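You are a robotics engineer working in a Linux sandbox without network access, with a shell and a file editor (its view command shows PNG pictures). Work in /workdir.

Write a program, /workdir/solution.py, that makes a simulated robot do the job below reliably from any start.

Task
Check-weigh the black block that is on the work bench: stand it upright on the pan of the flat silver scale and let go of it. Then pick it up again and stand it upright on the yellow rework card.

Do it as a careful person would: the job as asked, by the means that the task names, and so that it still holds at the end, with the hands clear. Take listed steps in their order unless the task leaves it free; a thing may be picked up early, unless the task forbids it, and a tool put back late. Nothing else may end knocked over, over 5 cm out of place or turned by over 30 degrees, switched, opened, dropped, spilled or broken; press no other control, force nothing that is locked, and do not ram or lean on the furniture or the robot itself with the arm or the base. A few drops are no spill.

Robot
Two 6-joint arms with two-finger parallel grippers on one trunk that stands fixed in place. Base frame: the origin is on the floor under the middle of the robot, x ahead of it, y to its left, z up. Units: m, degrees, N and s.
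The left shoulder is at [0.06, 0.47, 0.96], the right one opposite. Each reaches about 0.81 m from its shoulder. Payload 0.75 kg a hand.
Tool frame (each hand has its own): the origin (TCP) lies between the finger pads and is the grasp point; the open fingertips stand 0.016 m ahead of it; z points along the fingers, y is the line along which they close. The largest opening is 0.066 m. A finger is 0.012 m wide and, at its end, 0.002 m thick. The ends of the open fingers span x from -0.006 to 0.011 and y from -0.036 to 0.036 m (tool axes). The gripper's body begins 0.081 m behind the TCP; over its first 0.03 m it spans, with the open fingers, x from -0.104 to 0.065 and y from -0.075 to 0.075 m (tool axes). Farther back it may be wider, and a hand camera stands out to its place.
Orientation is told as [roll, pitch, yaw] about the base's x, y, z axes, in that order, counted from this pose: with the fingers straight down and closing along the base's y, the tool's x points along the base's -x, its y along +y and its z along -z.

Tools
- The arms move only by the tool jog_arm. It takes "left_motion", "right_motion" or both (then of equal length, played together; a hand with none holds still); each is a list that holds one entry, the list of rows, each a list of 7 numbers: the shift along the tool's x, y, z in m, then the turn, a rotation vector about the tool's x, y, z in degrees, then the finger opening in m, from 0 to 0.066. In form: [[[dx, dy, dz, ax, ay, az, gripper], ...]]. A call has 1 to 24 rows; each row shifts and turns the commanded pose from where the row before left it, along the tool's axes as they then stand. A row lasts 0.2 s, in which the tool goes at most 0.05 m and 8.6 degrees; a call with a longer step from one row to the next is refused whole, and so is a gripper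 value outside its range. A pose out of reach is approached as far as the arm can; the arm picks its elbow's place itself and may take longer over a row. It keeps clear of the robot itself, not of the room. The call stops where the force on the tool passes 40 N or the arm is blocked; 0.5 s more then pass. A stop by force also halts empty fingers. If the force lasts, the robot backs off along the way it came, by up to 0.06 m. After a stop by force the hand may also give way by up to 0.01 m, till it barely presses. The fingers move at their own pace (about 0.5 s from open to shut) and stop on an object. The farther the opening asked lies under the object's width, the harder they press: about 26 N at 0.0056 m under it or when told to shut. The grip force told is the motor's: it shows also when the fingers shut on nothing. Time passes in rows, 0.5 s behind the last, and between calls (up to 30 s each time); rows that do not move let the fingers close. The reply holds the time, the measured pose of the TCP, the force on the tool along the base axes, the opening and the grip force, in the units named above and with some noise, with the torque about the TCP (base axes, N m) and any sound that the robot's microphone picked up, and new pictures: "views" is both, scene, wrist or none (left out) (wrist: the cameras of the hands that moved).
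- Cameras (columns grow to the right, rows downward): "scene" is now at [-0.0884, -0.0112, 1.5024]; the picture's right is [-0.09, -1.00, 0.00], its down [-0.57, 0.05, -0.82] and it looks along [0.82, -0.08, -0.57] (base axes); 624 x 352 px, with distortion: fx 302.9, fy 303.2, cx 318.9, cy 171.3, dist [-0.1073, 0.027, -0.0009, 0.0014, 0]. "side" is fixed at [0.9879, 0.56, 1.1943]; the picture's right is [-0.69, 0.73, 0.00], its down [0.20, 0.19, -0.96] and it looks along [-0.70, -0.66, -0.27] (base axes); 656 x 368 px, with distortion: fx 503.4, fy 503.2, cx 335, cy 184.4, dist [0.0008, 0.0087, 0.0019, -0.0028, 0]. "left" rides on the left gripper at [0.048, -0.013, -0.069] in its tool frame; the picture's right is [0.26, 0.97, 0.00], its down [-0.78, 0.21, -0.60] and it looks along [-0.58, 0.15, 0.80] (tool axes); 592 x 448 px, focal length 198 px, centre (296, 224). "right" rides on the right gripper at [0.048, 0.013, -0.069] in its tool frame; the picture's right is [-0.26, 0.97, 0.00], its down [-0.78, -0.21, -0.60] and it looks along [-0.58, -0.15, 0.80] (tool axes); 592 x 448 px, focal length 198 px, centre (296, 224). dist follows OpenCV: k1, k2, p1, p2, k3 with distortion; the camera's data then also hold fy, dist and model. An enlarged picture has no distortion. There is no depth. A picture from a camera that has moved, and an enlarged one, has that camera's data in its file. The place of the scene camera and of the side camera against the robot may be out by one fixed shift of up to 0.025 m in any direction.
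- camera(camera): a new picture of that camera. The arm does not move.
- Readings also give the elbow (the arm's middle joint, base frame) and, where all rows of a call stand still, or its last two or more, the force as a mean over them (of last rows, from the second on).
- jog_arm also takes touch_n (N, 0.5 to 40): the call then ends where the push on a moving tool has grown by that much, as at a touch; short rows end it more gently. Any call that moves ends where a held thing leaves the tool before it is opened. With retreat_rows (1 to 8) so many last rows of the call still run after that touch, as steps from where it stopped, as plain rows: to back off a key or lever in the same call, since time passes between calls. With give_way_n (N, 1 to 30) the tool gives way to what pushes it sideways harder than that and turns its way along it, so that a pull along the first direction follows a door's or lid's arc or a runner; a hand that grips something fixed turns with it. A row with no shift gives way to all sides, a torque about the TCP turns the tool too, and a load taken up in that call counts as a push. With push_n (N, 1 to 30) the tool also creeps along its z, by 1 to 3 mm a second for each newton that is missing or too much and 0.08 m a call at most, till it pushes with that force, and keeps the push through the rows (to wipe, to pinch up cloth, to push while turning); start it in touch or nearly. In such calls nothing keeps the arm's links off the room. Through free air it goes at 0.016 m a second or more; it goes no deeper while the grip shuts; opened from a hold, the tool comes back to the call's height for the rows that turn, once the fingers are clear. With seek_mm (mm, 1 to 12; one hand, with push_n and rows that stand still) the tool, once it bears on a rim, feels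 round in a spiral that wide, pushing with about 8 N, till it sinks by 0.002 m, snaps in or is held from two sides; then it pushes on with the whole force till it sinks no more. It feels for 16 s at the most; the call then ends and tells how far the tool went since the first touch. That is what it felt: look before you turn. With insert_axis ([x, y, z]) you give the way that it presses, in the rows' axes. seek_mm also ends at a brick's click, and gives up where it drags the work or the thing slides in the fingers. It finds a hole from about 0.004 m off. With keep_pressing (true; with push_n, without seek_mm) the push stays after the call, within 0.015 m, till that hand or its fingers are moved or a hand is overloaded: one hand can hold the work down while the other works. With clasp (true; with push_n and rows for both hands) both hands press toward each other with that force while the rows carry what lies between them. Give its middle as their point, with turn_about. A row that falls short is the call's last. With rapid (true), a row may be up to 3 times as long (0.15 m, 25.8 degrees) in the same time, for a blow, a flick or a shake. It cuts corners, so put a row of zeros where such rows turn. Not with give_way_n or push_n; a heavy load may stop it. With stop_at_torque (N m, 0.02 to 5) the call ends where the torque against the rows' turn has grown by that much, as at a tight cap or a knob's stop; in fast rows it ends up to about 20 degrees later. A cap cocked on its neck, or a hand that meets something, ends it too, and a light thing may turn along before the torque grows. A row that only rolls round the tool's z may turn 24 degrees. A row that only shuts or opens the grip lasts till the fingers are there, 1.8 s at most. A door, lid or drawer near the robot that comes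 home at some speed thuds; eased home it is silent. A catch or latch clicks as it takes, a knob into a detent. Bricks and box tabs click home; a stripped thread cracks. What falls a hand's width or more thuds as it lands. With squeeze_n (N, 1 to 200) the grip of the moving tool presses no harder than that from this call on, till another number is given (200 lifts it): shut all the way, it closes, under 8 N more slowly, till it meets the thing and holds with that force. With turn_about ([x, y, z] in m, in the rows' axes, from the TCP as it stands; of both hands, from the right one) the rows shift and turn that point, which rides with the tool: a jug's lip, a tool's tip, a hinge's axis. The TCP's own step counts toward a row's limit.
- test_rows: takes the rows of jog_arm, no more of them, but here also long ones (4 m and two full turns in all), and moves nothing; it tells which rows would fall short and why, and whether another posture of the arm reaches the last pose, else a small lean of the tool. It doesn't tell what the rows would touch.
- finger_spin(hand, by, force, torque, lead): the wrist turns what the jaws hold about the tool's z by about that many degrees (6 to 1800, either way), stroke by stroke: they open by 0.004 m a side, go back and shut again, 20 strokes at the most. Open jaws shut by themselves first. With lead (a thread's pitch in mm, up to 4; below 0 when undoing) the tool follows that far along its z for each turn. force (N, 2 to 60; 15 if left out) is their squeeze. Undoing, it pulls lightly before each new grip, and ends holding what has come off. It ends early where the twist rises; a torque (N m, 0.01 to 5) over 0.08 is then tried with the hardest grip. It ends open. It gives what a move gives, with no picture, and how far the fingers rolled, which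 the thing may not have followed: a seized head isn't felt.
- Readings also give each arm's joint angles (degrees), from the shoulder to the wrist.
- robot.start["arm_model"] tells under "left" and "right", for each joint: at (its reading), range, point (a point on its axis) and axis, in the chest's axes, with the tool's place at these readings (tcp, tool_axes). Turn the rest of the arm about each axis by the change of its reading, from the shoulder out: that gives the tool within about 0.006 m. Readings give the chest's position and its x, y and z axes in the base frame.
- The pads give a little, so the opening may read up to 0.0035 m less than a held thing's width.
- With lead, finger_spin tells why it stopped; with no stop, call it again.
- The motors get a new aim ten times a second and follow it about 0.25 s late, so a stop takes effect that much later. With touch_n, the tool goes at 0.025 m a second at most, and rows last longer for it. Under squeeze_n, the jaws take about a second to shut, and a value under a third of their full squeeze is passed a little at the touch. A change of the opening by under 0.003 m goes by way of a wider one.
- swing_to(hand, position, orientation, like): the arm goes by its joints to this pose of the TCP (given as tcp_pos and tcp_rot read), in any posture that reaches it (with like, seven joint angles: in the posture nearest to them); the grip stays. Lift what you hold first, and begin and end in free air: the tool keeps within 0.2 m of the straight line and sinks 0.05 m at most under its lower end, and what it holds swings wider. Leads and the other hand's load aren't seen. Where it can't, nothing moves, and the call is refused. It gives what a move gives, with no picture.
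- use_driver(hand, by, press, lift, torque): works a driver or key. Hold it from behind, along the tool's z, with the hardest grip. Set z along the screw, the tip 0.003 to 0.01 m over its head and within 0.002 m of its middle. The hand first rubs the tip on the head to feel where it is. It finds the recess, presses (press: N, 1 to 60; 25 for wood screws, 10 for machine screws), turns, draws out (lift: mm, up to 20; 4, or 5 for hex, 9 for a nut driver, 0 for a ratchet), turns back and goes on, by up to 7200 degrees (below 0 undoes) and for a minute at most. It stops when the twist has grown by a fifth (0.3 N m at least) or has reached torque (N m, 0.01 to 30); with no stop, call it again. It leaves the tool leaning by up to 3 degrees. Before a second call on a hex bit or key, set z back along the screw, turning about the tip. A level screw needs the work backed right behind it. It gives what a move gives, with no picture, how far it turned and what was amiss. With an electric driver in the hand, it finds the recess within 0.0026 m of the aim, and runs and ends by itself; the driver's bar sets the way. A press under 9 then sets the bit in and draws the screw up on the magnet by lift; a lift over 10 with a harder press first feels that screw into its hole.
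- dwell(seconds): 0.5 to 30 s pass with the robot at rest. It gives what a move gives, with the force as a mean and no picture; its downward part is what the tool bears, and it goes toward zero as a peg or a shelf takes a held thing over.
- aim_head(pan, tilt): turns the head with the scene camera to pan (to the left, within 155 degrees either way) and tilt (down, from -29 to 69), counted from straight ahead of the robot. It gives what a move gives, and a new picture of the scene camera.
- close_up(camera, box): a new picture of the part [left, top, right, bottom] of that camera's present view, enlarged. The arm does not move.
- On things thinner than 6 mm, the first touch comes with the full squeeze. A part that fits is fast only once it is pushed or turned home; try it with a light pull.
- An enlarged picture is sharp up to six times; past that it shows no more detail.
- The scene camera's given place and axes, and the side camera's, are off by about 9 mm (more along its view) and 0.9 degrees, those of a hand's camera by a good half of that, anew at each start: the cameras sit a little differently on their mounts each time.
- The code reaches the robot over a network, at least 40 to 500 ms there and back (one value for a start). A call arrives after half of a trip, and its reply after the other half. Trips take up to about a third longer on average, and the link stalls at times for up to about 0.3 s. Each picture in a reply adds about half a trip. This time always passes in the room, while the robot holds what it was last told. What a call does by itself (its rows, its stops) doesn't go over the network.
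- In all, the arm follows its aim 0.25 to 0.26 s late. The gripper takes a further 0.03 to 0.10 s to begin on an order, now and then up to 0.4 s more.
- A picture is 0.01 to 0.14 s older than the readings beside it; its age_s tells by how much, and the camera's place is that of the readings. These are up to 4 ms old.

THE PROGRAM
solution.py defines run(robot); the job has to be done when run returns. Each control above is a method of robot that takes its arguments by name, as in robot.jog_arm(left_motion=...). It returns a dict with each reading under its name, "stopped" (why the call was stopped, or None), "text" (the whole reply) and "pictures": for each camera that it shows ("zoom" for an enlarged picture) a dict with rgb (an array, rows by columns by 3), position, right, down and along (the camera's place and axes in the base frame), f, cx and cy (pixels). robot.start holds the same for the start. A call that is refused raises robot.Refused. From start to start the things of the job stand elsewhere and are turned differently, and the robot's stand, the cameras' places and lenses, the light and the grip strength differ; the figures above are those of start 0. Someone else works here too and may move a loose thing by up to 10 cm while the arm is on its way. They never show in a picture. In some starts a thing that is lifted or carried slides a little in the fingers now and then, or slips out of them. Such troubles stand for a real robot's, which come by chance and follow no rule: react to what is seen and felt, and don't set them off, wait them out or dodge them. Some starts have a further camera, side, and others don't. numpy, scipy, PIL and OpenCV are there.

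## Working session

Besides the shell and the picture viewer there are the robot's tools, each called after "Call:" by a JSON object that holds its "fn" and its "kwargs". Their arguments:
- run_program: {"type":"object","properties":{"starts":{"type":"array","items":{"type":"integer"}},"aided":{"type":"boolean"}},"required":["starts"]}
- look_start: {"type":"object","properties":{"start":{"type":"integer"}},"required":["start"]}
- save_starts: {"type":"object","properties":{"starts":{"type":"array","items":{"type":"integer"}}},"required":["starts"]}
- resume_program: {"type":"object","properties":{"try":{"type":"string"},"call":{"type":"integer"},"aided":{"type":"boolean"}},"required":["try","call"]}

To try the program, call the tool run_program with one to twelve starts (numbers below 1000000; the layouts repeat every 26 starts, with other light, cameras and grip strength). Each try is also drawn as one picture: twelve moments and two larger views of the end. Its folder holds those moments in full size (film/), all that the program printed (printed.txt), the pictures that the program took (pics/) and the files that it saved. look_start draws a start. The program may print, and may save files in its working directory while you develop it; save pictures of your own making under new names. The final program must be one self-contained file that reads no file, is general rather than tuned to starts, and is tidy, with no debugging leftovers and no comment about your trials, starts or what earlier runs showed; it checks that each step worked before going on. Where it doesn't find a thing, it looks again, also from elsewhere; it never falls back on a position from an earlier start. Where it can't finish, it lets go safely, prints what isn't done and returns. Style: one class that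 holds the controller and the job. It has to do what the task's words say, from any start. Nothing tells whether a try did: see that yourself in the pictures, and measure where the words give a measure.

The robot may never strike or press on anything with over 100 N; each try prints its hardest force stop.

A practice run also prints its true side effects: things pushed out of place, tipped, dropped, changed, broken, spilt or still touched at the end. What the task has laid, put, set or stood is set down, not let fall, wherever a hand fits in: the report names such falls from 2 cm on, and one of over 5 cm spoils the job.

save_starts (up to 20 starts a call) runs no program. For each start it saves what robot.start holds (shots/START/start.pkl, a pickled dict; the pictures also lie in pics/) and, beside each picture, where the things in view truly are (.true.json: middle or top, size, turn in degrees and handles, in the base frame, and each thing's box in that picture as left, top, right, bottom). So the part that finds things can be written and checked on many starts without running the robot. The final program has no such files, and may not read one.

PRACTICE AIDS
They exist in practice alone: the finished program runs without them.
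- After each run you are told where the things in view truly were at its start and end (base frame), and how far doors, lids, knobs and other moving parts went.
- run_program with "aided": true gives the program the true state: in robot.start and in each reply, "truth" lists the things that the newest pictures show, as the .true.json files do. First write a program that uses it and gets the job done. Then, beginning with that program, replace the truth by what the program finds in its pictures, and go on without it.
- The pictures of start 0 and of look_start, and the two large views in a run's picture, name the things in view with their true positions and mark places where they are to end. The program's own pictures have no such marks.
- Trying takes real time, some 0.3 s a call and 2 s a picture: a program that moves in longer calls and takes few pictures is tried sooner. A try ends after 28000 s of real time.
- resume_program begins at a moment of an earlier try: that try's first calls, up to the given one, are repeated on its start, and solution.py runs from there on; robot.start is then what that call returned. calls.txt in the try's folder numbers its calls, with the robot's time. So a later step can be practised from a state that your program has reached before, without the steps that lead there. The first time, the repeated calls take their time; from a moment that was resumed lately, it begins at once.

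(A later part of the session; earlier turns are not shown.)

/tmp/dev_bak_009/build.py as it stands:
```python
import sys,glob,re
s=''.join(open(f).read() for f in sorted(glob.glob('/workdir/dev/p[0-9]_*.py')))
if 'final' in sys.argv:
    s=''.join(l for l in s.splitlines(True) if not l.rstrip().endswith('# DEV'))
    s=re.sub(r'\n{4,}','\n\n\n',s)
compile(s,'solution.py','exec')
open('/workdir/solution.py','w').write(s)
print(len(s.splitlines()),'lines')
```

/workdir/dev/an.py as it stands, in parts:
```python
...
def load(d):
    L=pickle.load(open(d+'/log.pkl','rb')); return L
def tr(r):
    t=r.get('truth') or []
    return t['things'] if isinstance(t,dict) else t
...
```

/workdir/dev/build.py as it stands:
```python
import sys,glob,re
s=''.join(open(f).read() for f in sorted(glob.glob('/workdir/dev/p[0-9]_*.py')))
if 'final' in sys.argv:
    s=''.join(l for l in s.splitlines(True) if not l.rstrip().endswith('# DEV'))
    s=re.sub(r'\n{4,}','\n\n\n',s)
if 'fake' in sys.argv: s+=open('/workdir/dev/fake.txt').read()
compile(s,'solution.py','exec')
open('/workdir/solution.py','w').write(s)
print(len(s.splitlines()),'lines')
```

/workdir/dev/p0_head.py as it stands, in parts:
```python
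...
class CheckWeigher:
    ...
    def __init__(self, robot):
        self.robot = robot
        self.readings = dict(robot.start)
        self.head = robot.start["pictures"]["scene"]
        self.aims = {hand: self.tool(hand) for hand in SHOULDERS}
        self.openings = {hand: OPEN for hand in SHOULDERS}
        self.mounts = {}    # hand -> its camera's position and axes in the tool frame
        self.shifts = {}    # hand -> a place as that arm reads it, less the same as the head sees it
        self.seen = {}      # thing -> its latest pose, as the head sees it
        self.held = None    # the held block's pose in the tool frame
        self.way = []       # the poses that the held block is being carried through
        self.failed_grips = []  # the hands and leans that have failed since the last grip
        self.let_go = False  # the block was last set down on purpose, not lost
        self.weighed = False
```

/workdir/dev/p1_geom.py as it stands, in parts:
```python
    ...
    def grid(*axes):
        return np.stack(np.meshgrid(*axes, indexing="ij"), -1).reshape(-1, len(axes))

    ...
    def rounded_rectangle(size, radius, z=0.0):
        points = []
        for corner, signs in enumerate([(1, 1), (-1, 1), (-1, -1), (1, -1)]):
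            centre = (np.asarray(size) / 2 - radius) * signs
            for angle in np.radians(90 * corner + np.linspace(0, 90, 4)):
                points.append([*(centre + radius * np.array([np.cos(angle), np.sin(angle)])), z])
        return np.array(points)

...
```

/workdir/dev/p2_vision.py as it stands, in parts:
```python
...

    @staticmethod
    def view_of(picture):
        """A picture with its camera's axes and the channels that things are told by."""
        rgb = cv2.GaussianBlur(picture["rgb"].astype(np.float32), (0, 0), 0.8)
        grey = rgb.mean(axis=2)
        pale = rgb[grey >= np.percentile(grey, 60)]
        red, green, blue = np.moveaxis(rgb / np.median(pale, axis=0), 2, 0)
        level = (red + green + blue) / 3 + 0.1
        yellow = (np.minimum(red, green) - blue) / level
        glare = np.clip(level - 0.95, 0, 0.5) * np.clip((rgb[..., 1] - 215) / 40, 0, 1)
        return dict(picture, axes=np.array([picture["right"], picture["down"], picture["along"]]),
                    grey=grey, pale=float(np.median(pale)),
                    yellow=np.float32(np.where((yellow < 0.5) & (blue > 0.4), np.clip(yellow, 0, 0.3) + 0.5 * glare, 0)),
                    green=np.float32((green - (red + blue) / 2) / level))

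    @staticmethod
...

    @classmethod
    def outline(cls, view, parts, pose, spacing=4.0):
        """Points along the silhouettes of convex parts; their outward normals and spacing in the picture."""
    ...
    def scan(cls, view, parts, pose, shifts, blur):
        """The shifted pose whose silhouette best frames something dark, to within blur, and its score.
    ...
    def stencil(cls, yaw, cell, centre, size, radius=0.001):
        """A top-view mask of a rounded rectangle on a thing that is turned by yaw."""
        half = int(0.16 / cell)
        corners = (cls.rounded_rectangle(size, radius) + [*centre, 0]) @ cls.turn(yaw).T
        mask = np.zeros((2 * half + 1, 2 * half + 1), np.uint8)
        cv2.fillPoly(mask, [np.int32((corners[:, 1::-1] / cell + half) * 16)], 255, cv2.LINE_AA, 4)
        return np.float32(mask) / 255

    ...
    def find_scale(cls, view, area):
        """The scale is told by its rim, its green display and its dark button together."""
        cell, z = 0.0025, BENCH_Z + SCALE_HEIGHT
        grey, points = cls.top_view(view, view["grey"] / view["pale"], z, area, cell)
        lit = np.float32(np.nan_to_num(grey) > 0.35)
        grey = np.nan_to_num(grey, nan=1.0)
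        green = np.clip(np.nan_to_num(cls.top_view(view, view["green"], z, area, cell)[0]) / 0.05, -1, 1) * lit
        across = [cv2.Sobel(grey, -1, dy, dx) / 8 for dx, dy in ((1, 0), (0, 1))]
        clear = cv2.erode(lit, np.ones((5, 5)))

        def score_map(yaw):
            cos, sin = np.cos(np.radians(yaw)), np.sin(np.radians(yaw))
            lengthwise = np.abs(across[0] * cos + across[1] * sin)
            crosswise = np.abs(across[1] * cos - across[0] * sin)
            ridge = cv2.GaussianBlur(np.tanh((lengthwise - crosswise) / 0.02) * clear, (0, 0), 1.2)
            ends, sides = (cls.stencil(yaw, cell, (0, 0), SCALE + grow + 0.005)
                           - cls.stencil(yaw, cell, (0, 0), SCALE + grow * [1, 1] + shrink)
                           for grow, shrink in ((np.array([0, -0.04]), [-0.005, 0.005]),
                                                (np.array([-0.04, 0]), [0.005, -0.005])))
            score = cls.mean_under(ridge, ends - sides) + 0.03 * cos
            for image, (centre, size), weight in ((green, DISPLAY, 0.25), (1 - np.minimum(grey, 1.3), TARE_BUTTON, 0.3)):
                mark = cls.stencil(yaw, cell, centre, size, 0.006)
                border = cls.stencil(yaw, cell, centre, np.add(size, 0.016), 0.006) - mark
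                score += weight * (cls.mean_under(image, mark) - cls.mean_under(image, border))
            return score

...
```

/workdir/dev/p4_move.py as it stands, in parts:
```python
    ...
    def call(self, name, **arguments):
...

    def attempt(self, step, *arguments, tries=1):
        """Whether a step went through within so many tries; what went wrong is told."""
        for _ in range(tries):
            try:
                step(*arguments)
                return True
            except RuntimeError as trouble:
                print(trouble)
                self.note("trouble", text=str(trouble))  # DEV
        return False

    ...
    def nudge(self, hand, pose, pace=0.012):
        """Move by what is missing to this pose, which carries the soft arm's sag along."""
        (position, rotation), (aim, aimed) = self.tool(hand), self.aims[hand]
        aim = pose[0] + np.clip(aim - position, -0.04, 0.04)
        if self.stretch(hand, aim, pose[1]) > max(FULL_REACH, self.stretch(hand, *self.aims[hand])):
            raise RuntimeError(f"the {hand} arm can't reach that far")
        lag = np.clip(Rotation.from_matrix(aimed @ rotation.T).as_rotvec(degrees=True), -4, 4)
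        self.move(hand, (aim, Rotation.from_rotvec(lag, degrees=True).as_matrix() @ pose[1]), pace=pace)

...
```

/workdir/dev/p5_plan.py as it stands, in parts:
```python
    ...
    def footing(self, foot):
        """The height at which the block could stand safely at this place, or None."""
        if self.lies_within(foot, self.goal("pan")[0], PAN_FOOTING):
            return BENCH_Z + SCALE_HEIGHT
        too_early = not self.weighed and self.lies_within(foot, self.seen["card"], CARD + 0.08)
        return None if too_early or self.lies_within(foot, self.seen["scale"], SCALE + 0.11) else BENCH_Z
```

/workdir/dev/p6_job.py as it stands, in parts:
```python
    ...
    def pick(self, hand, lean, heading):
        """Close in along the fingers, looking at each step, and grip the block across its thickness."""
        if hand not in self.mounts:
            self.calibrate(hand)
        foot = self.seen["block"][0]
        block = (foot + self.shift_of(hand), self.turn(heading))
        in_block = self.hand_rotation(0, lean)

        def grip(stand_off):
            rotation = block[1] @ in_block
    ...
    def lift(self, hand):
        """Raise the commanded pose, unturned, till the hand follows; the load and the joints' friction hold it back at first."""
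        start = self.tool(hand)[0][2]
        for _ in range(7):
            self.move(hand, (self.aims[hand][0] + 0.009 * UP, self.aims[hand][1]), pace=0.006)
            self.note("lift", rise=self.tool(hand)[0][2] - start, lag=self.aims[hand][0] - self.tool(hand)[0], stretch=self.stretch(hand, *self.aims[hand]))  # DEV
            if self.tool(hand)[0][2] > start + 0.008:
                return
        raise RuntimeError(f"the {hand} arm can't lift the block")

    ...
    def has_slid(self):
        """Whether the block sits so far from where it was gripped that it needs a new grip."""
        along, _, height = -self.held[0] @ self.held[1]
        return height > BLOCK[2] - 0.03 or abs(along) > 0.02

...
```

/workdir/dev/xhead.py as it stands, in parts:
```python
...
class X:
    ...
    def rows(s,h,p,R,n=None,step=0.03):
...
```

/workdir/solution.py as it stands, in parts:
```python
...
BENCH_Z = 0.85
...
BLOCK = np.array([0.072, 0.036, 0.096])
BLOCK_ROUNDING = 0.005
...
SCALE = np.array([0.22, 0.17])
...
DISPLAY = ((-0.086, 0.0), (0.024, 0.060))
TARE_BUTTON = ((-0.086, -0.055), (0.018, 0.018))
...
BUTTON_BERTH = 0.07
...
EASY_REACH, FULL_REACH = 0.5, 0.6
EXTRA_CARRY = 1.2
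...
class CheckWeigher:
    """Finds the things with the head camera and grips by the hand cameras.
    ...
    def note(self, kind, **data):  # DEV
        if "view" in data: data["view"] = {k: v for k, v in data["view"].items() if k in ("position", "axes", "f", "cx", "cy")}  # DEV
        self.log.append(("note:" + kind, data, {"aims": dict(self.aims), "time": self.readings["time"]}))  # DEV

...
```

```bash
cd /workdir && cat > dev/tlift.py <<'EOF'
import sys,numpy as np
sys.path.insert(0,'/workdir/dev')
from an import load,tr
for d in sys.argv[1:]:
    L=load(d); T={}; k=0; print('==',d); line=''; b0=None; maxfoot=0
    for n,a,r in L:
        if not n.startswith('note'):
            if n!='start': k+=1
            for x in tr(r): T[x['name']]=x
            if r.get('stopped'): print(k,'STOP',r['stopped'])
            continue
        n=n[5:]; b=T.get('black block')
        if n=='gripped': line=f"{k} {a['hand']} "; b0=b; first=True
        if n=='lift': line+='%.0f/%.0f '%(a['rise']*1000,a['lag'][2]*1000); st=a['stretch']
        if n=='bring':
            if first and b:
                print(line,'st %.3f'%st,'miss',(a['miss']*1000).round(),'true d',((np.array(b['centre'])-b0['centre'])*1000).round(),'tilt',b['tilt'])
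            elif first: print(line,'st %.3f'%st,'miss',(a['miss']*1000).round())
            first=False
            if a['k']>=3: print('   ',k,'bring k',a['k'],(a['miss']*1000).round(),a['tolerance'])
        if n=='trouble': print('   ',k,a['text'])
EOF
python3 dev/tlift.py runs/014_*
```

```text
== runs/014_start1001
25 left 0/19 0/28 1/37 1/45 3/53 12/53  st 0.550 miss [-0. -1. -7.] true d [-3. -1. 14.] tilt 3
86 left 2/17 3/25 5/32 9/37  st 0.533 miss [-1.  0. -8.] true d [-2.  0. 12.] tilt 3
162 right 0/17 1/25 2/34 7/38 16/37  st 0.461 miss [1. 1. 0.] true d [ 2.  0. 38.] tilt 3
    197 bring k 3 [-1.  2. -8.] 0.005
    199 bring k 4 [-1.  0. -8.] 0.005
== runs/014_start1003
22 left 0/9 1/17 6/21 15/21  st 0.352 miss [ 0. -0. -0.] true d [-4.  5. 38.] tilt 3
73 left 0/15 2/22 5/28 9/33  st 0.428 miss [-0.  0. -1.] true d [-2.  1. 19.] tilt 3
124 right 0/17 1/25 2/34 9/35  st 0.453 miss [ 0.  1. -1.] true d [-1. -1. 20.] tilt 3
== runs/014_start1010
23 left 0/18 1/26 2/35 2/43 6/48 15/49  st 0.532 miss [ 0. -1. -3.] true d [-2.  1. 17.] tilt 3
90 left 0/12 3/18 8/22 13/27  st 0.500 miss [-1.  1. -3.] true d [-3.  2. 17.] tilt 3
    105 the block has slid in the left hand
143 left 0/12 1/19 5/25 9/29  st 0.481 miss [ 0. -0. -4.] true d [-3.  2. 16.] tilt 4
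196 right -0/17 1/25 3/31 9/35  st 0.496 miss [ -1.  -2. -16.] true d [-4. -4.  4.] tilt 1
== runs/014_start1012
23 right 0/12 2/19 3/27 9/30  st 0.473 miss [1. 1. 1.] true d [-4.  0. 21.] tilt 2
73 left 0/19 1/28 1/36 5/41 6/49 15/49  st 0.541 miss [ 1. -1. -9.] true d [-2.  1. 29.] tilt 3
140 left 0/19 2/26 3/35 8/38 11/44  st 0.525 miss [ 0. -0. -6.] true d [ 0. -1. 14.] tilt 3
210 right 0/16 1/25 3/31 7/37 16/37  st 0.482 miss [-0. -0.  0.] true d [-1.  1. 21.] tilt 3
== runs/014_start1013
24 left 1/12 1/21 4/26 14/26  st 0.399 miss [ 1. -2. -1.] true d [ 0.  2. 37.] tilt 3
80 left 2/15 4/22 6/29 10/35  st 0.489 miss [-2.  1.  8.] true d [-5.  2.  0.] tilt 0
    97 the block has slid in the left hand
142 right 0/18 1/27 1/35 3/43 9/46  st 0.534 miss [ 2.  1. -6.] true d [ 0.  1. 33.] tilt 3
== runs/014_start993
25 right 1/19 4/24 7/30 11/35  st 0.490 miss [ 0.  1. -1.] true d [-1. -1. 19.] tilt 3
74 left 0/15 1/23 4/29 7/35 16/35  st 0.468 miss [ 0. -1.  0.] true d [-2.  1. 21.] tilt 3
140 left 1/16 1/24 1/33 7/36 17/36  st 0.425 miss [ 0. -1. -1.] true d [-1. -1. 20.] tilt 3
```

```bash
cd /workdir && python3 dev/an.py 2 runs/014_start1013 | awk '$1>=78 && $1<=110' | cut -c1-260
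```

```text
78 by_hand sh 0.66 grip in tool [ 0.5  1.5 -1.9] jump [-1.2  1.1 -0. ] [ 0.4 -0.2  0. ] B [0.556, 0.208, 0.916] 150.0 t0
79 unmoved {'d': 0.003, 'light': 0.0}  B [0.556, 0.208, 0.916] 150.0 t0
80 jog_arm left 2 [0.5572, 0.2076, 0.9112] [-0.1, -31.0, -29.8] 0.0357 [-15.4, 9.1, -0.7] []
80 gripped left [24.3  0.  36.4] B [0.556, 0.207, 0.916] 150.0 t0
81 jog_arm left 2 [0.5566, 0.2077, 0.9133] [-0.1, -30.2, -29.8] 0.0357 [-13.8, 8.2, -4.3] []
81 lift {'rise': 0.002, 'lag': [0.005, -0.003, 0.015], 'stretch': 0.48}  B [0.555, 0.207, 0.918] 150.0 t1
82 jog_arm left 2 [0.5569, 0.2076, 0.9157] [-0.2, -29.8, -29.8] 0.0357 [-7.5, 5.3, -5.6] []
82 lift {'rise': 0.004, 'lag': [0.004, -0.002, 0.022], 'stretch': 0.483}  B [0.555, 0.207, 0.921] 150.0 t1
83 jog_arm left 2 [0.556, 0.2076, 0.9175] [-0.2, -29.2, -29.8] 0.0357 [-5.7, 3.2, -9.9] []
83 lift {'rise': 0.006, 'lag': [0.005, -0.002, 0.029], 'stretch': 0.486}  B [0.555, 0.207, 0.922] 150.0 t2
84 jog_arm left 2 [0.5557, 0.2076, 0.9209] [-0.3, -28.6, -29.9] 0.0357 [-0.9, 2.0, -12.4] []
84 lift {'rise': 0.01, 'lag': [0.006, -0.002, 0.035], 'stretch': 0.489}  B [0.554, 0.207, 0.926] 150.0 t2
85 stays scale sh 0.86 [0. 0. 0.] False
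86 jog_arm left 2 [0.5563, 0.2071, 0.9345] [-0.3, -29.0, -29.8] 0.0357 [-1.2, 0.4, -10.8] []
87 in_hand CHG [252.0, 423.0, 264.0, 306.0, 368.0, 403.0, 336.0, 336.0, 230.0] tcp in block [ 6.9 -0.5 38.6] rot [-0.1 -1.2  0.1] tool [0.556, 0.207, 0.934] B [0.551, 0.209, 0.916] 151.0 t0 foot 18
87 bring {'miss': [-0.002, 0.001, 0.008], 'tolerance': 0.02, 'k': 0}  B [0.551, 0.209, 0.916] 151.0 t0
88 jog_arm left 5 [0.5427, 0.1771, 0.9437] [0.4, -29.1, -38.5] 0.0357 [-16.6, 9.9, -6.4] []
89 in_hand CHG [387.0, 394.0, 364.0, 310.0, 338.0, 426.0, 425.0, 296.0, 296.0] tcp in block [ 6.9 -0.5 65.3] rot [ 0.2 -0.3  0.1] tool [0.543, 0.177, 0.944] B [0.538, 0.179, 0.925] 142.0 t1 foot 27
89 bring {'miss': [0.003, 0.002, -0.009], 'tolerance': 0.02, 'k': 0}  B [0.538, 0.179, 0.925] 142.0 t1
90 jog_arm left 2 [0.541, 0.1729, 0.9527] [-0.3, -27.0, -38.9] 0.0357 [-17.4, 10.7, -6.2] []
91 in_hand  [410.0, 450.0, 401.0, 403.0, 297.0, 220.0, 220.0, 14.0, 10.0] tcp in block [ 6.9 -0.6 62.3] rot [0.1 0.1 0.1] tool [0.541, 0.173, 0.953] B [0.536, 0.176, 0.934] 142.0 t2 foot 35
91 bring {'miss': [-0.001, -0.001, 0.0], 'tolerance': 0.02, 'k': 1}  B [0.536, 0.176, 0.934] 142.0 t2
92 jog_arm left 4 [0.523, 0.144, 0.953] [-0.3, -26.8, -46.8] 0.0357 [-17.0, 11.0, -6.1] []
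93 in_hand  [445.0, 395.0, 390.0, 389.0, 288.0, 212.0, 212.0, -12.0, -16.0] tcp in block [ 6.9 -0.4 65.7] rot [ 0.2 -0.1 -0.1] tool [0.523, 0.144, 0.953] B [0.518, 0.148, 0.935] 134.0 t2 foot 35
93 bring {'miss': [-0.0, 0.001, 0.0], 'tolerance': 0.02, 'k': 0}  B [0.518, 0.148, 0.935] 134.0 t2
94 jog_arm left 4 [0.5061, 0.1131, 0.953] [0.0, -27.1, -55.5] 0.0357 [-16.5, 11.3, -7.0] []
95 in_hand CHG [487.0, 498.0, 472.0, 409.0, 306.0, 223.0, 214.0, 19.0, 15.0] tcp in block [ 6.9 -0.5 58.1] rot [ 0.2 -0.1  0.1] tool [0.506, 0.113, 0.953] B [0.502, 0.118, 0.935] 125.0 t2 foot 35
95 bring {'miss': [0.002, 0.001, 0.008], 'tolerance': 0.02, 'k': 0}  B [0.502, 0.118, 0.935] 125.0 t2
96 jog_arm left 5 [0.4824, 0.0847, 0.9486] [0.0, -27.8, -64.3] 0.0357 [-1.8, 0.7, 0.3] []
97 in_hand CHG [366.0, 216.0, 357.0, 387.0, 409.0, 258.0, 259.0, 62.0, 15.0] tcp in block [ 6.9 -0.5 66.9] rot [ 0.1  0.  -0. ] tool [0.482, 0.085, 0.949] B [0.479, 0.09, 0.93] 116.0 t2 foot 31
97 bring {'miss': [0.003, -0.003, -0.006], 'tolerance': 0.02, 'k': 0}  B [0.479, 0.09, 0.93] 116.0 t2
97 trouble {'text': 'the block has slid in the left hand'}  B [0.479, 0.09, 0.93] 116.0 t2
98 jog_arm left 1 [0.478, 0.0869, 0.9461] [-0.6, -26.3, -64.3] 0.0357 [-12.2, 10.6, -7.0] []
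99 in_hand  [433.0, 374.0, 420.0, 349.0, 262.0, 262.0, 91.0, 29.0, -2.0] tcp in block [ 6.9 -0.4 66. ] rot [ 0.2 -0.1 -0.2] tool [0.478, 0.087, 0.946] B [0.474, 0.093, 0.928] 116.0 t3 foot 28
99 bring {'miss': [-0.003, 0.001, -0.008], 'tolerance': 0.012, 'k': 0}  B [0.474, 0.093, 0.928] 116.0 t3
100 jog_arm left 1 [0.4782, 0.0861, 0.9502] [-0.6, -26.2, -64.4] 0.0357 [-11.3, 9.4, -8.8] []
101 in_hand  [441.0, 362.0, 367.0, 359.0, 266.0, 259.0, 73.0, 13.0, -12.0] tcp in block [ 6.9 -0.4 65.9] rot [ 0.2 -0.1 -0.1] tool [0.478, 0.086, 0.95] B [0.475, 0.092, 0.933] 116.0 t3 foot 32
101 bring {'miss': [-0.002, 0.0, -0.004], 'tolerance': 0.012, 'k': 1}  B [0.475, 0.092, 0.933] 116.0 t3
102 jog_arm left 4 [0.4567, 0.0648, 0.9529] [-0.3, -26.8, -71.9] 0.0357 [-10.4, 10.1, -8.7] []
103 in_hand  [427.0, 301.0, 396.0, 361.0, 269.0, 265.0, 85.0, 20.0, -8.0] tcp in block [ 7.  -0.4 66.8] rot [ 0.1  0.  -0.2] tool [0.457, 0.065, 0.953] B [0.454, 0.071, 0.935] 109.0 t3 foot 35
103 bring {'miss': [0.004, 0.002, -0.001], 'tolerance': 0.012, 'k': 0}  B [0.454, 0.071, 0.935] 109.0 t3
104 jog_arm left 5 [0.4254, 0.0394, 0.9584] [0.1, -27.3, -81.9] 0.0357 [-11.4, 11.4, -7.9] []
105 in_hand  [431.0, 412.0, 347.0, 348.0, 244.0, 193.0, 116.0, 38.0, 26.0] tcp in block [ 7.  -0.5 65.9] rot [ 0.1  0.  -0. ] tool [0.425, 0.039, 0.958] B [0.424, 0.046, 0.94] 99.0 t2 foot 41
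105 bring {'miss': [0.0, -0.0, 0.004], 'tolerance': 0.012, 'k': 0}  B [0.424, 0.046, 0.94] 99.0 t2
106 jog_arm left 2 [0.4253, 0.038, 0.9592] [0.3, -27.6, -82.2] 0.0357 [-0.3, 2.0, 0.4] []
106 lower dz 42.9 lag -12.8 0 [-0.3, 2.0, 0.4]
107 jog_arm left 2 [0.4262, 0.0376, 0.9562] [0.6, -27.9, -82.2] 0.0357 [4.9, -3.8, 2.3] []
107 lower dz 39.9 lag -10.8 0 [4.9, -3.8, 2.3]
108 jog_arm left 2 [0.4252, 0.0387, 0.9504] [0.7, -27.8, -82.4] 0.0357 [4.0, -3.6, 3.4] []
108 lower dz 34.1 lag -11.6 0 [4.0, -3.6, 3.4]
109 jog_arm left 2 [0.4243, 0.0392, 0.9457] [0.7, -27.8, -82.5] 0.0357 [4.2, -3.8, 2.1] []
109 lower dz 29.4 lag -11.3 0 [4.2, -3.8, 2.1]
110 jog_arm left 2 [0.4243, 0.0392, 0.9429] [0.8, -28.0, -82.6] 0.0357 [2.1, -2.8, 3.6] []
110 lower dz 26.6 lag -9.1 0 [2.1, -2.8, 3.6]
```

```bash
cd /workdir && python3 - <<'EOF'
p='dev/p4_move.py'
s=open(p).read()
s=s.replace("aim = pose[0] + np.clip(aim - position, -0.04, 0.04)","aim = pose[0] + np.clip(aim - position, -0.04, [0.04, 0.04, 0.05])")
open(p,'w').write(s)
p='dev/p0_head.py'
s=open(p).read()
old=s[s.index("        self.mounts = {}"):]
new='''        self.mounts = {}        # hand -> its camera's position and axes in the tool frame
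        self.shifts = {}        # hand -> a place as that arm reads it, less the same as the head sees it
        self.seen = {}          # thing -> its latest pose, as the head sees it
        self.held = None        # the held block's pose in the tool frame
        self.way = []           # the poses that the held block is being carried through
        self.failed_grips = []  # the hands and leans that have failed since the last good grip
        self.let_go = False     # the block was last set down on purpose, not lost
        self.weighed = False    # the block has stood on the pan, free of the hands

'''
s=s.replace(old,new)
open(p,'w').write(s)
p='dev/p6_job.py'
s=open(p).read()
s=s.replace('''"""Raise the commanded pose, unturned, till the hand follows; the load and the joints' friction hold it back at first."""''','''"""Raise the commanded pose till the hand follows; load and friction hold it back at first."""''')
s=s.replace('''"""Close in along the fingers, looking at each step, and grip the block across its thickness."""''','''"""Close in along the fingers, looking at each step, grip the block across its thickness and lift it."""''')
open(p,'w').write(s)
EOF
python3 dev/build.py final; python3 -m pyflakes solution.py 2>&1 | head; awk 'length>120{print FILENAME":"NR": "length}' solution.py; grep -n -i "dev\|dbg\|note(\|pickle\|trial\|debug\|truth" solution.py; tail -20 solution.py | cat -A | cut -c1-120 | tail -12
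```

```text
955 lines
python3.13: No module named pyflakes
solution.py:107: 122
solution.py:109: 121
solution.py:125: 121
solution.py:332: 121
solution.py:385: 123
solution.py:392: 123
solution.py:625: 127
solution.py:710: 125
solution.py:748: 129
solution.py:772: 126
solution.py:849: 122
367:                trials = [cls.scan(view, shape, (centre - rotation[:, 2] * BLOCK[2] / 2, rotation), shifts, 0.004)
369:                for pose, _ in sorted(trials, key=lambda trial: -trial[1])[:3]:
521:                               for turn in turns), key=lambda trial: trial[1])[0])
$
    def run(self):$
        try:$
            self.work()$
        except RuntimeError as trouble:$
            missing = "put on the rework card" if self.weighed else "weighed, nor put on the rework card"$
            print(f"Not done: the block hasn't been {missing}, because {trouble}.")$
        else:$
            print("Done: the block was stood on the scale and now stands on the rework card.")$
$
def run(robot):$
    CheckWeigher(robot).run()$
```

```bash
cd /workdir && for n in 107 109 125 332 385 392 625 710 748 772 849; do sed -n "${n}p" solution.py; done; python3 - <<'EOF'
import ast,re
src=open('/workdir/solution.py').read()
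t=ast.parse(src)
# unused constants / methods / locals
names=[n.id for n in ast.walk(t) if isinstance(n,ast.Name) and isinstance(n.ctx,ast.Load)]
attrs=[n.attr for n in ast.walk(t) if isinstance(n,ast.Attribute) and isinstance(n.ctx,ast.Load)]
for n in t.body:
    if isinstance(n,ast.Assign):
        for x in ast.walk(n):
            if isinstance(x,ast.Name) and isinstance(x.ctx,ast.Store) and x.id not in names: print('unused const',x.id)
    if isinstance(n,ast.ClassDef):
        for f in n.body:
            if isinstance(f,ast.FunctionDef):
                if f.name not in attrs and f.name!='__init__': print('unused method',f.name)
                st={x.id for x in ast.walk(f) if isinstance(x,ast.Name) and isinstance(x.ctx,ast.Store)}|{a.arg for x in ast.walk(f) if isinstance(x,ast.arguments) for a in x.args}
                ld={x.id for x in ast.walk(f) if isinstance(x,ast.Name) and isinstance(x.ctx,ast.Load)}
                u=st-ld-{'_'}
                if u: print(f.name,'unused',u)
EOF
```

```text
        rings = [(0.0, 0.0005)] + [(BLOCK_ROUNDING * (1 - np.cos(angle)), BLOCK[2] - BLOCK_ROUNDING * (1 - np.sin(angle)))
        return np.vstack([cls.rounded_rectangle(BLOCK[:2] - 2 * inset, BLOCK_ROUNDING - inset, z) for inset, z in rings])
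                    yellow=np.float32(np.where((yellow < 0.5) & (blue > 0.4), np.clip(yellow, 0, 0.3) + 0.5 * glare, 0)),
            for image, (centre, size), weight in ((green, DISPLAY, 0.25), (1 - np.minimum(grey, 1.3), TARE_BUTTON, 0.3)):
        local = (self.grid(*area, [BENCH_Z]) - head["position"]) @ np.array([head["right"], head["down"], head["along"]]).T
        return self.view_of(self.call("close_up", camera="scene", box=[int(v) for v in (*low, *high)])["pictures"]["zoom"])
                rows.append([float(v) for v in (*(share * (position - start) @ turned), *(share * turn), self.openings[hand])])
        strain = (np.maximum(stretch - EASY_REACH, 0) / 0.04) ** 3 + (np.maximum(30 - bend, 0) / 20) ** 2 + (twist / 90) ** 2
            onward += (EXTRA_CARRY + (np.maximum(0.1 - room, 0) / 0.04) ** 2 + 2 * np.linalg.norm(spots - foot, axis=1))[:, None]
            corners = np.insert(corners, 1, min((button + side * BUTTON_BERTH * aside for side in (1, -1)), key=cost), axis=0)
            if (self.has_slid() and self.footing(foot)) or (np.hypot(*miss[:2]) < tolerance and -0.007 < miss[2] < 0.012):
channel_image unused {'cls'}
attempt unused {'self'}
strain unused {'cls'}
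```

```bash
cd /workdir && python3 - <<'EOF'
def sub(p,*pairs):
    s=open(p).read()
    for a,b in pairs:
        assert s.count(a)==1,(p,a,s.count(a))
        s=s.replace(a,b)
    open(p,'w').write(s)
sub('dev/p1_geom.py',
('''        rings = [(0.0, 0.0005)] + [(BLOCK_ROUNDING * (1 - np.cos(angle)), BLOCK[2] - BLOCK_ROUNDING * (1 - np.sin(angle)))
                                   for angle in np.radians([0, 40, 80])]
        return np.vstack([cls.rounded_rectangle(BLOCK[:2] - 2 * inset, BLOCK_ROUNDING - inset, z) for inset, z in rings])
''','''        radius, rings = BLOCK_ROUNDING, [(0.0, 0.0005)]
        for angle in np.radians([0, 40, 80]):
            rings.append((radius * (1 - np.cos(angle)), BLOCK[2] - radius * (1 - np.sin(angle))))
        return np.vstack([cls.rounded_rectangle(BLOCK[:2] - 2 * inset, radius - inset, z) for inset, z in rings])
'''))
sub('dev/p2_vision.py',
('''        return dict(picture, axes=np.array([picture["right"], picture["down"], picture["along"]]),
                    grey=grey, pale=float(np.median(pale)),
                    yellow=np.float32(np.where((yellow < 0.5) & (blue > 0.4), np.clip(yellow, 0, 0.3) + 0.5 * glare, 0)),
                    green=np.float32((green - (red + blue) / 2) / level))
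''','''        pale_yellow = np.where((yellow < 0.5) & (blue > 0.4), np.clip(yellow, 0, 0.3) + 0.5 * glare, 0)
        return dict(picture, axes=cls.axes_of(picture), grey=grey, pale=float(np.median(pale)),
                    yellow=np.float32(pale_yellow), green=np.float32((green - (red + blue) / 2) / level))
'''),
('''    @staticmethod
    def view_of(picture):
''','''    @staticmethod
    def axes_of(picture):
        return np.array([picture["right"], picture["down"], picture["along"]])

    @classmethod
    def view_of(cls, picture):
'''),
('''            for image, (centre, size), weight in ((green, DISPLAY, 0.25), (1 - np.minimum(grey, 1.3), TARE_BUTTON, 0.3)):
''','''            for image, (centre, size), weight in ((green, DISPLAY, 0.25), (dark, TARE_BUTTON, 0.3)):
'''),
('''        grey = np.nan_to_num(grey, nan=1.0)
''','''        grey = np.nan_to_num(grey, nan=1.0)
        dark = 1 - np.minimum(grey, 1.3)
'''),
('''    @classmethod
    def channel_image(cls, view, channel):''','''    @staticmethod
    def channel_image(view, channel):'''),
('''                trials = [cls.scan(view, shape, (centre - rotation[:, 2] * BLOCK[2] / 2, rotation), shifts, 0.004)
                          for rotation in turns]
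                for pose, _ in sorted(trials, key=lambda trial: -trial[1])[:3]:
''','''                guesses = [cls.scan(view, shape, (centre - rotation[:, 2] * BLOCK[2] / 2, rotation), shifts, 0.004)
                           for rotation in turns]
                for pose, _ in sorted(guesses, key=lambda guess: -guess[1])[:3]:
'''),
('''            ends, sides = (cls.stencil(yaw, cell, (0, 0), SCALE + grow + 0.005)
                           - cls.stencil(yaw, cell, (0, 0), SCALE + grow * [1, 1] + shrink)
                           for grow, shrink in ((np.array([0, -0.04]), [-0.005, 0.005]),
                                                (np.array([-0.04, 0]), [0.005, -0.005])))
''','''            ends, sides = (cls.stencil(yaw, cell, (0, 0), SCALE + outer) - cls.stencil(yaw, cell, (0, 0), SCALE + inner)
                           for outer, inner in (([0.005, -0.035], [-0.005, -0.035]), ([-0.035, 0.005], [-0.035, -0.005])))
'''.replace('''                           for outer, inner in (([0.005, -0.035], [-0.005, -0.035]), ([-0.035, 0.005], [-0.035, -0.005])))
''','''                           for outer, inner in (([0.005, -0.035], [-0.005, -0.035]),
                                                ([-0.035, 0.005], [-0.035, -0.005])))
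''')))
sub('dev/p3_look.py',
('''        local = (self.grid(*area, [BENCH_Z]) - head["position"]) @ np.array([head["right"], head["down"], head["along"]]).T
''','''        local = (self.grid(*area, [BENCH_Z]) - head["position"]) @ self.axes_of(head).T
'''),
('''        return self.view_of(self.call("close_up", camera="scene", box=[int(v) for v in (*low, *high)])["pictures"]["zoom"])
''','''        box = [int(value) for value in (*low, *high)]
        return self.view_of(self.call("close_up", camera="scene", box=box)["pictures"]["zoom"])
'''),
('''key=lambda trial: trial[1])[0])''','''key=lambda guess: guess[1])[0])'''))
sub('dev/p4_move.py',
('''                rows.append([float(v) for v in (*(share * (position - start) @ turned), *(share * turn), self.openings[hand])])
''','''                step = share * np.concatenate([(position - start) @ turned, turn])
                rows.append([*step.tolist(), self.openings[hand]])
'''),
('''    def attempt(self, step, *arguments, tries=1):''','''    @staticmethod
    def attempt(step, *arguments, tries=1):'''),
('''                self.note("trouble", text=str(trouble))  # DEV''','''                CheckWeigher.log.append(("note:trouble", dict(text=str(trouble)), {}))  # DEV'''))
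sub('dev/p5_plan.py',
('''    @classmethod
    def strain(cls, hand, position, rotation):''','''    @staticmethod
    def strain(hand, position, rotation):'''),
('''        strain = (np.maximum(stretch - EASY_REACH, 0) / 0.04) ** 3 + (np.maximum(30 - bend, 0) / 20) ** 2 + (twist / 90) ** 2
        return np.where(possible, strain, np.inf)
''','''        far, straight = np.maximum(stretch - EASY_REACH, 0) / 0.04, np.maximum(30 - bend, 0) / 20
        return np.where(possible, far ** 3 + straight ** 2 + (twist / 90) ** 2, np.inf)
'''),
('''            onward += (EXTRA_CARRY + (np.maximum(0.1 - room, 0) / 0.04) ** 2 + 2 * np.linalg.norm(spots - foot, axis=1))[:, None]
''','''            cramped = (np.maximum(0.1 - room, 0) / 0.04) ** 2
            onward += (EXTRA_CARRY + cramped + 2 * np.linalg.norm(spots - foot, axis=1))[:, None]
'''),
('''            corners = np.insert(corners, 1, min((button + side * BUTTON_BERTH * aside for side in (1, -1)), key=cost), axis=0)
''','''            detour = min((button + side * BUTTON_BERTH * aside for side in (1, -1)), key=cost)
            corners = np.insert(corners, 1, detour, axis=0)
'''))
sub('dev/p6_job.py',
('''            if (self.has_slid() and self.footing(foot)) or (np.hypot(*miss[:2]) < tolerance and -0.007 < miss[2] < 0.012):
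''','''            there = np.hypot(*miss[:2]) < tolerance and -0.007 < miss[2] < 0.012
            if there or (self.has_slid() and self.footing(foot)):
'''))
s=open('dev/p8_run.py').read()
open('dev/p8_run.py','w').write('\n'+s)
EOF
python3 dev/build.py final; awk 'length>120{print FILENAME":"NR": "length}' solution.py; tail -8 solution.py; cat dev/tl.py | head -30
```

```text
966 lines
            missing = "put on the rework card" if self.weighed else "weighed, nor put on the rework card"
            print(f"Not done: the block hasn't been {missing}, because {trouble}.")
        else:
            print("Done: the block was stood on the scale and now stands on the rework card.")


def run(robot):
    CheckWeigher(robot).run()
# replay head-camera finders: error against truth (less the start's head offset)
import sys,numpy as np
sys.path.insert(0,'/workdir'); sys.path.insert(0,'/workdir/dev')
from an import *
from solution import *
from multiprocessing import Pool
C=CheckWeigher
N={'card':'rework card','scale':'parts scale','block':'black block'}
def one(d):
    L=load(d); T={}; sc=None; out={t:[] for t in N}; k=0
    for n,a,r in L:
        if not n.startswith('note'):
            k+=n!='start'
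            for x in tr(r): T[x['name']]=x
        if n=='close_up': pic=r['pictures']['zoom']
        if n in('note:locate','note:stays'):
            t=a['thing']; v=C.view_of(pic); area=C.around(a['pose'][0],0.16)
            if n=='note:locate' and t=='scale': sc=a['pose']
            p=C.find_card(v,area,sc) if t=='card' else C.find_scale(v,area) if t=='scale' else C.find_block(v,area)
            tag='' if n=='note:locate' else 'h'
            if p is None: out[t].append(f'{tag}NONE{k}'); continue
            if t=='block': p=C.levelled(v,p,T[N[t]]['foot_top_z'][0])
            e=(p[0]-T[N[t]]['centre'])[:2]*1000; y=C.wrap(C.yaw_of(p[1][:,0])-T[N[t]]['yaw']-90*(t=='scale'),180)
            out[t].append(f"{tag}({e[0]:.0f},{e[1]:.0f},{y:.0f}"+('' if p[1][2,2]>.9 else ' LYING')+')')
    return d+''.join(f'\n  {t}: '+' '.join(dict.fromkeys(o)) for t,o in out.items())
if __name__=='__main__':
    with Pool(2) as p:
        for o in p.imap(one,sys.argv[1:]): print(o)
```

```bash
cd /workdir && time python3 dev/tl.py runs/014_start1013 runs/014_start993; cp solution.py dev/final_v1.py
```

```text
runs/014_start1013
  card: (-16,-15,-0) h(-17,-15,-0)
  scale: (-21,-26,-0) h(-22,-47,0) h(-20,-26,-0) (-16,-22,-0) h(-16,-22,-0) h(-21,-26,-0)
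  block: (-9,-18,-1) (-18,-22,-2) (-13,-16,-1) (-16,-15,-0)
runs/014_start993
  card: (-7,7,-1) h(-7,7,-1)
  scale: (-5,2,-1) h(-5,2,-1) h(-5,1,-1) h(-5,2,-0) (-5,2,-0)
  block: (-5,8,-0) (-5,7,-1) (-6,2,-3) (-7,8,-2)
real	0m12.143s
user	0m23.146s
sys	0m0.180s
```

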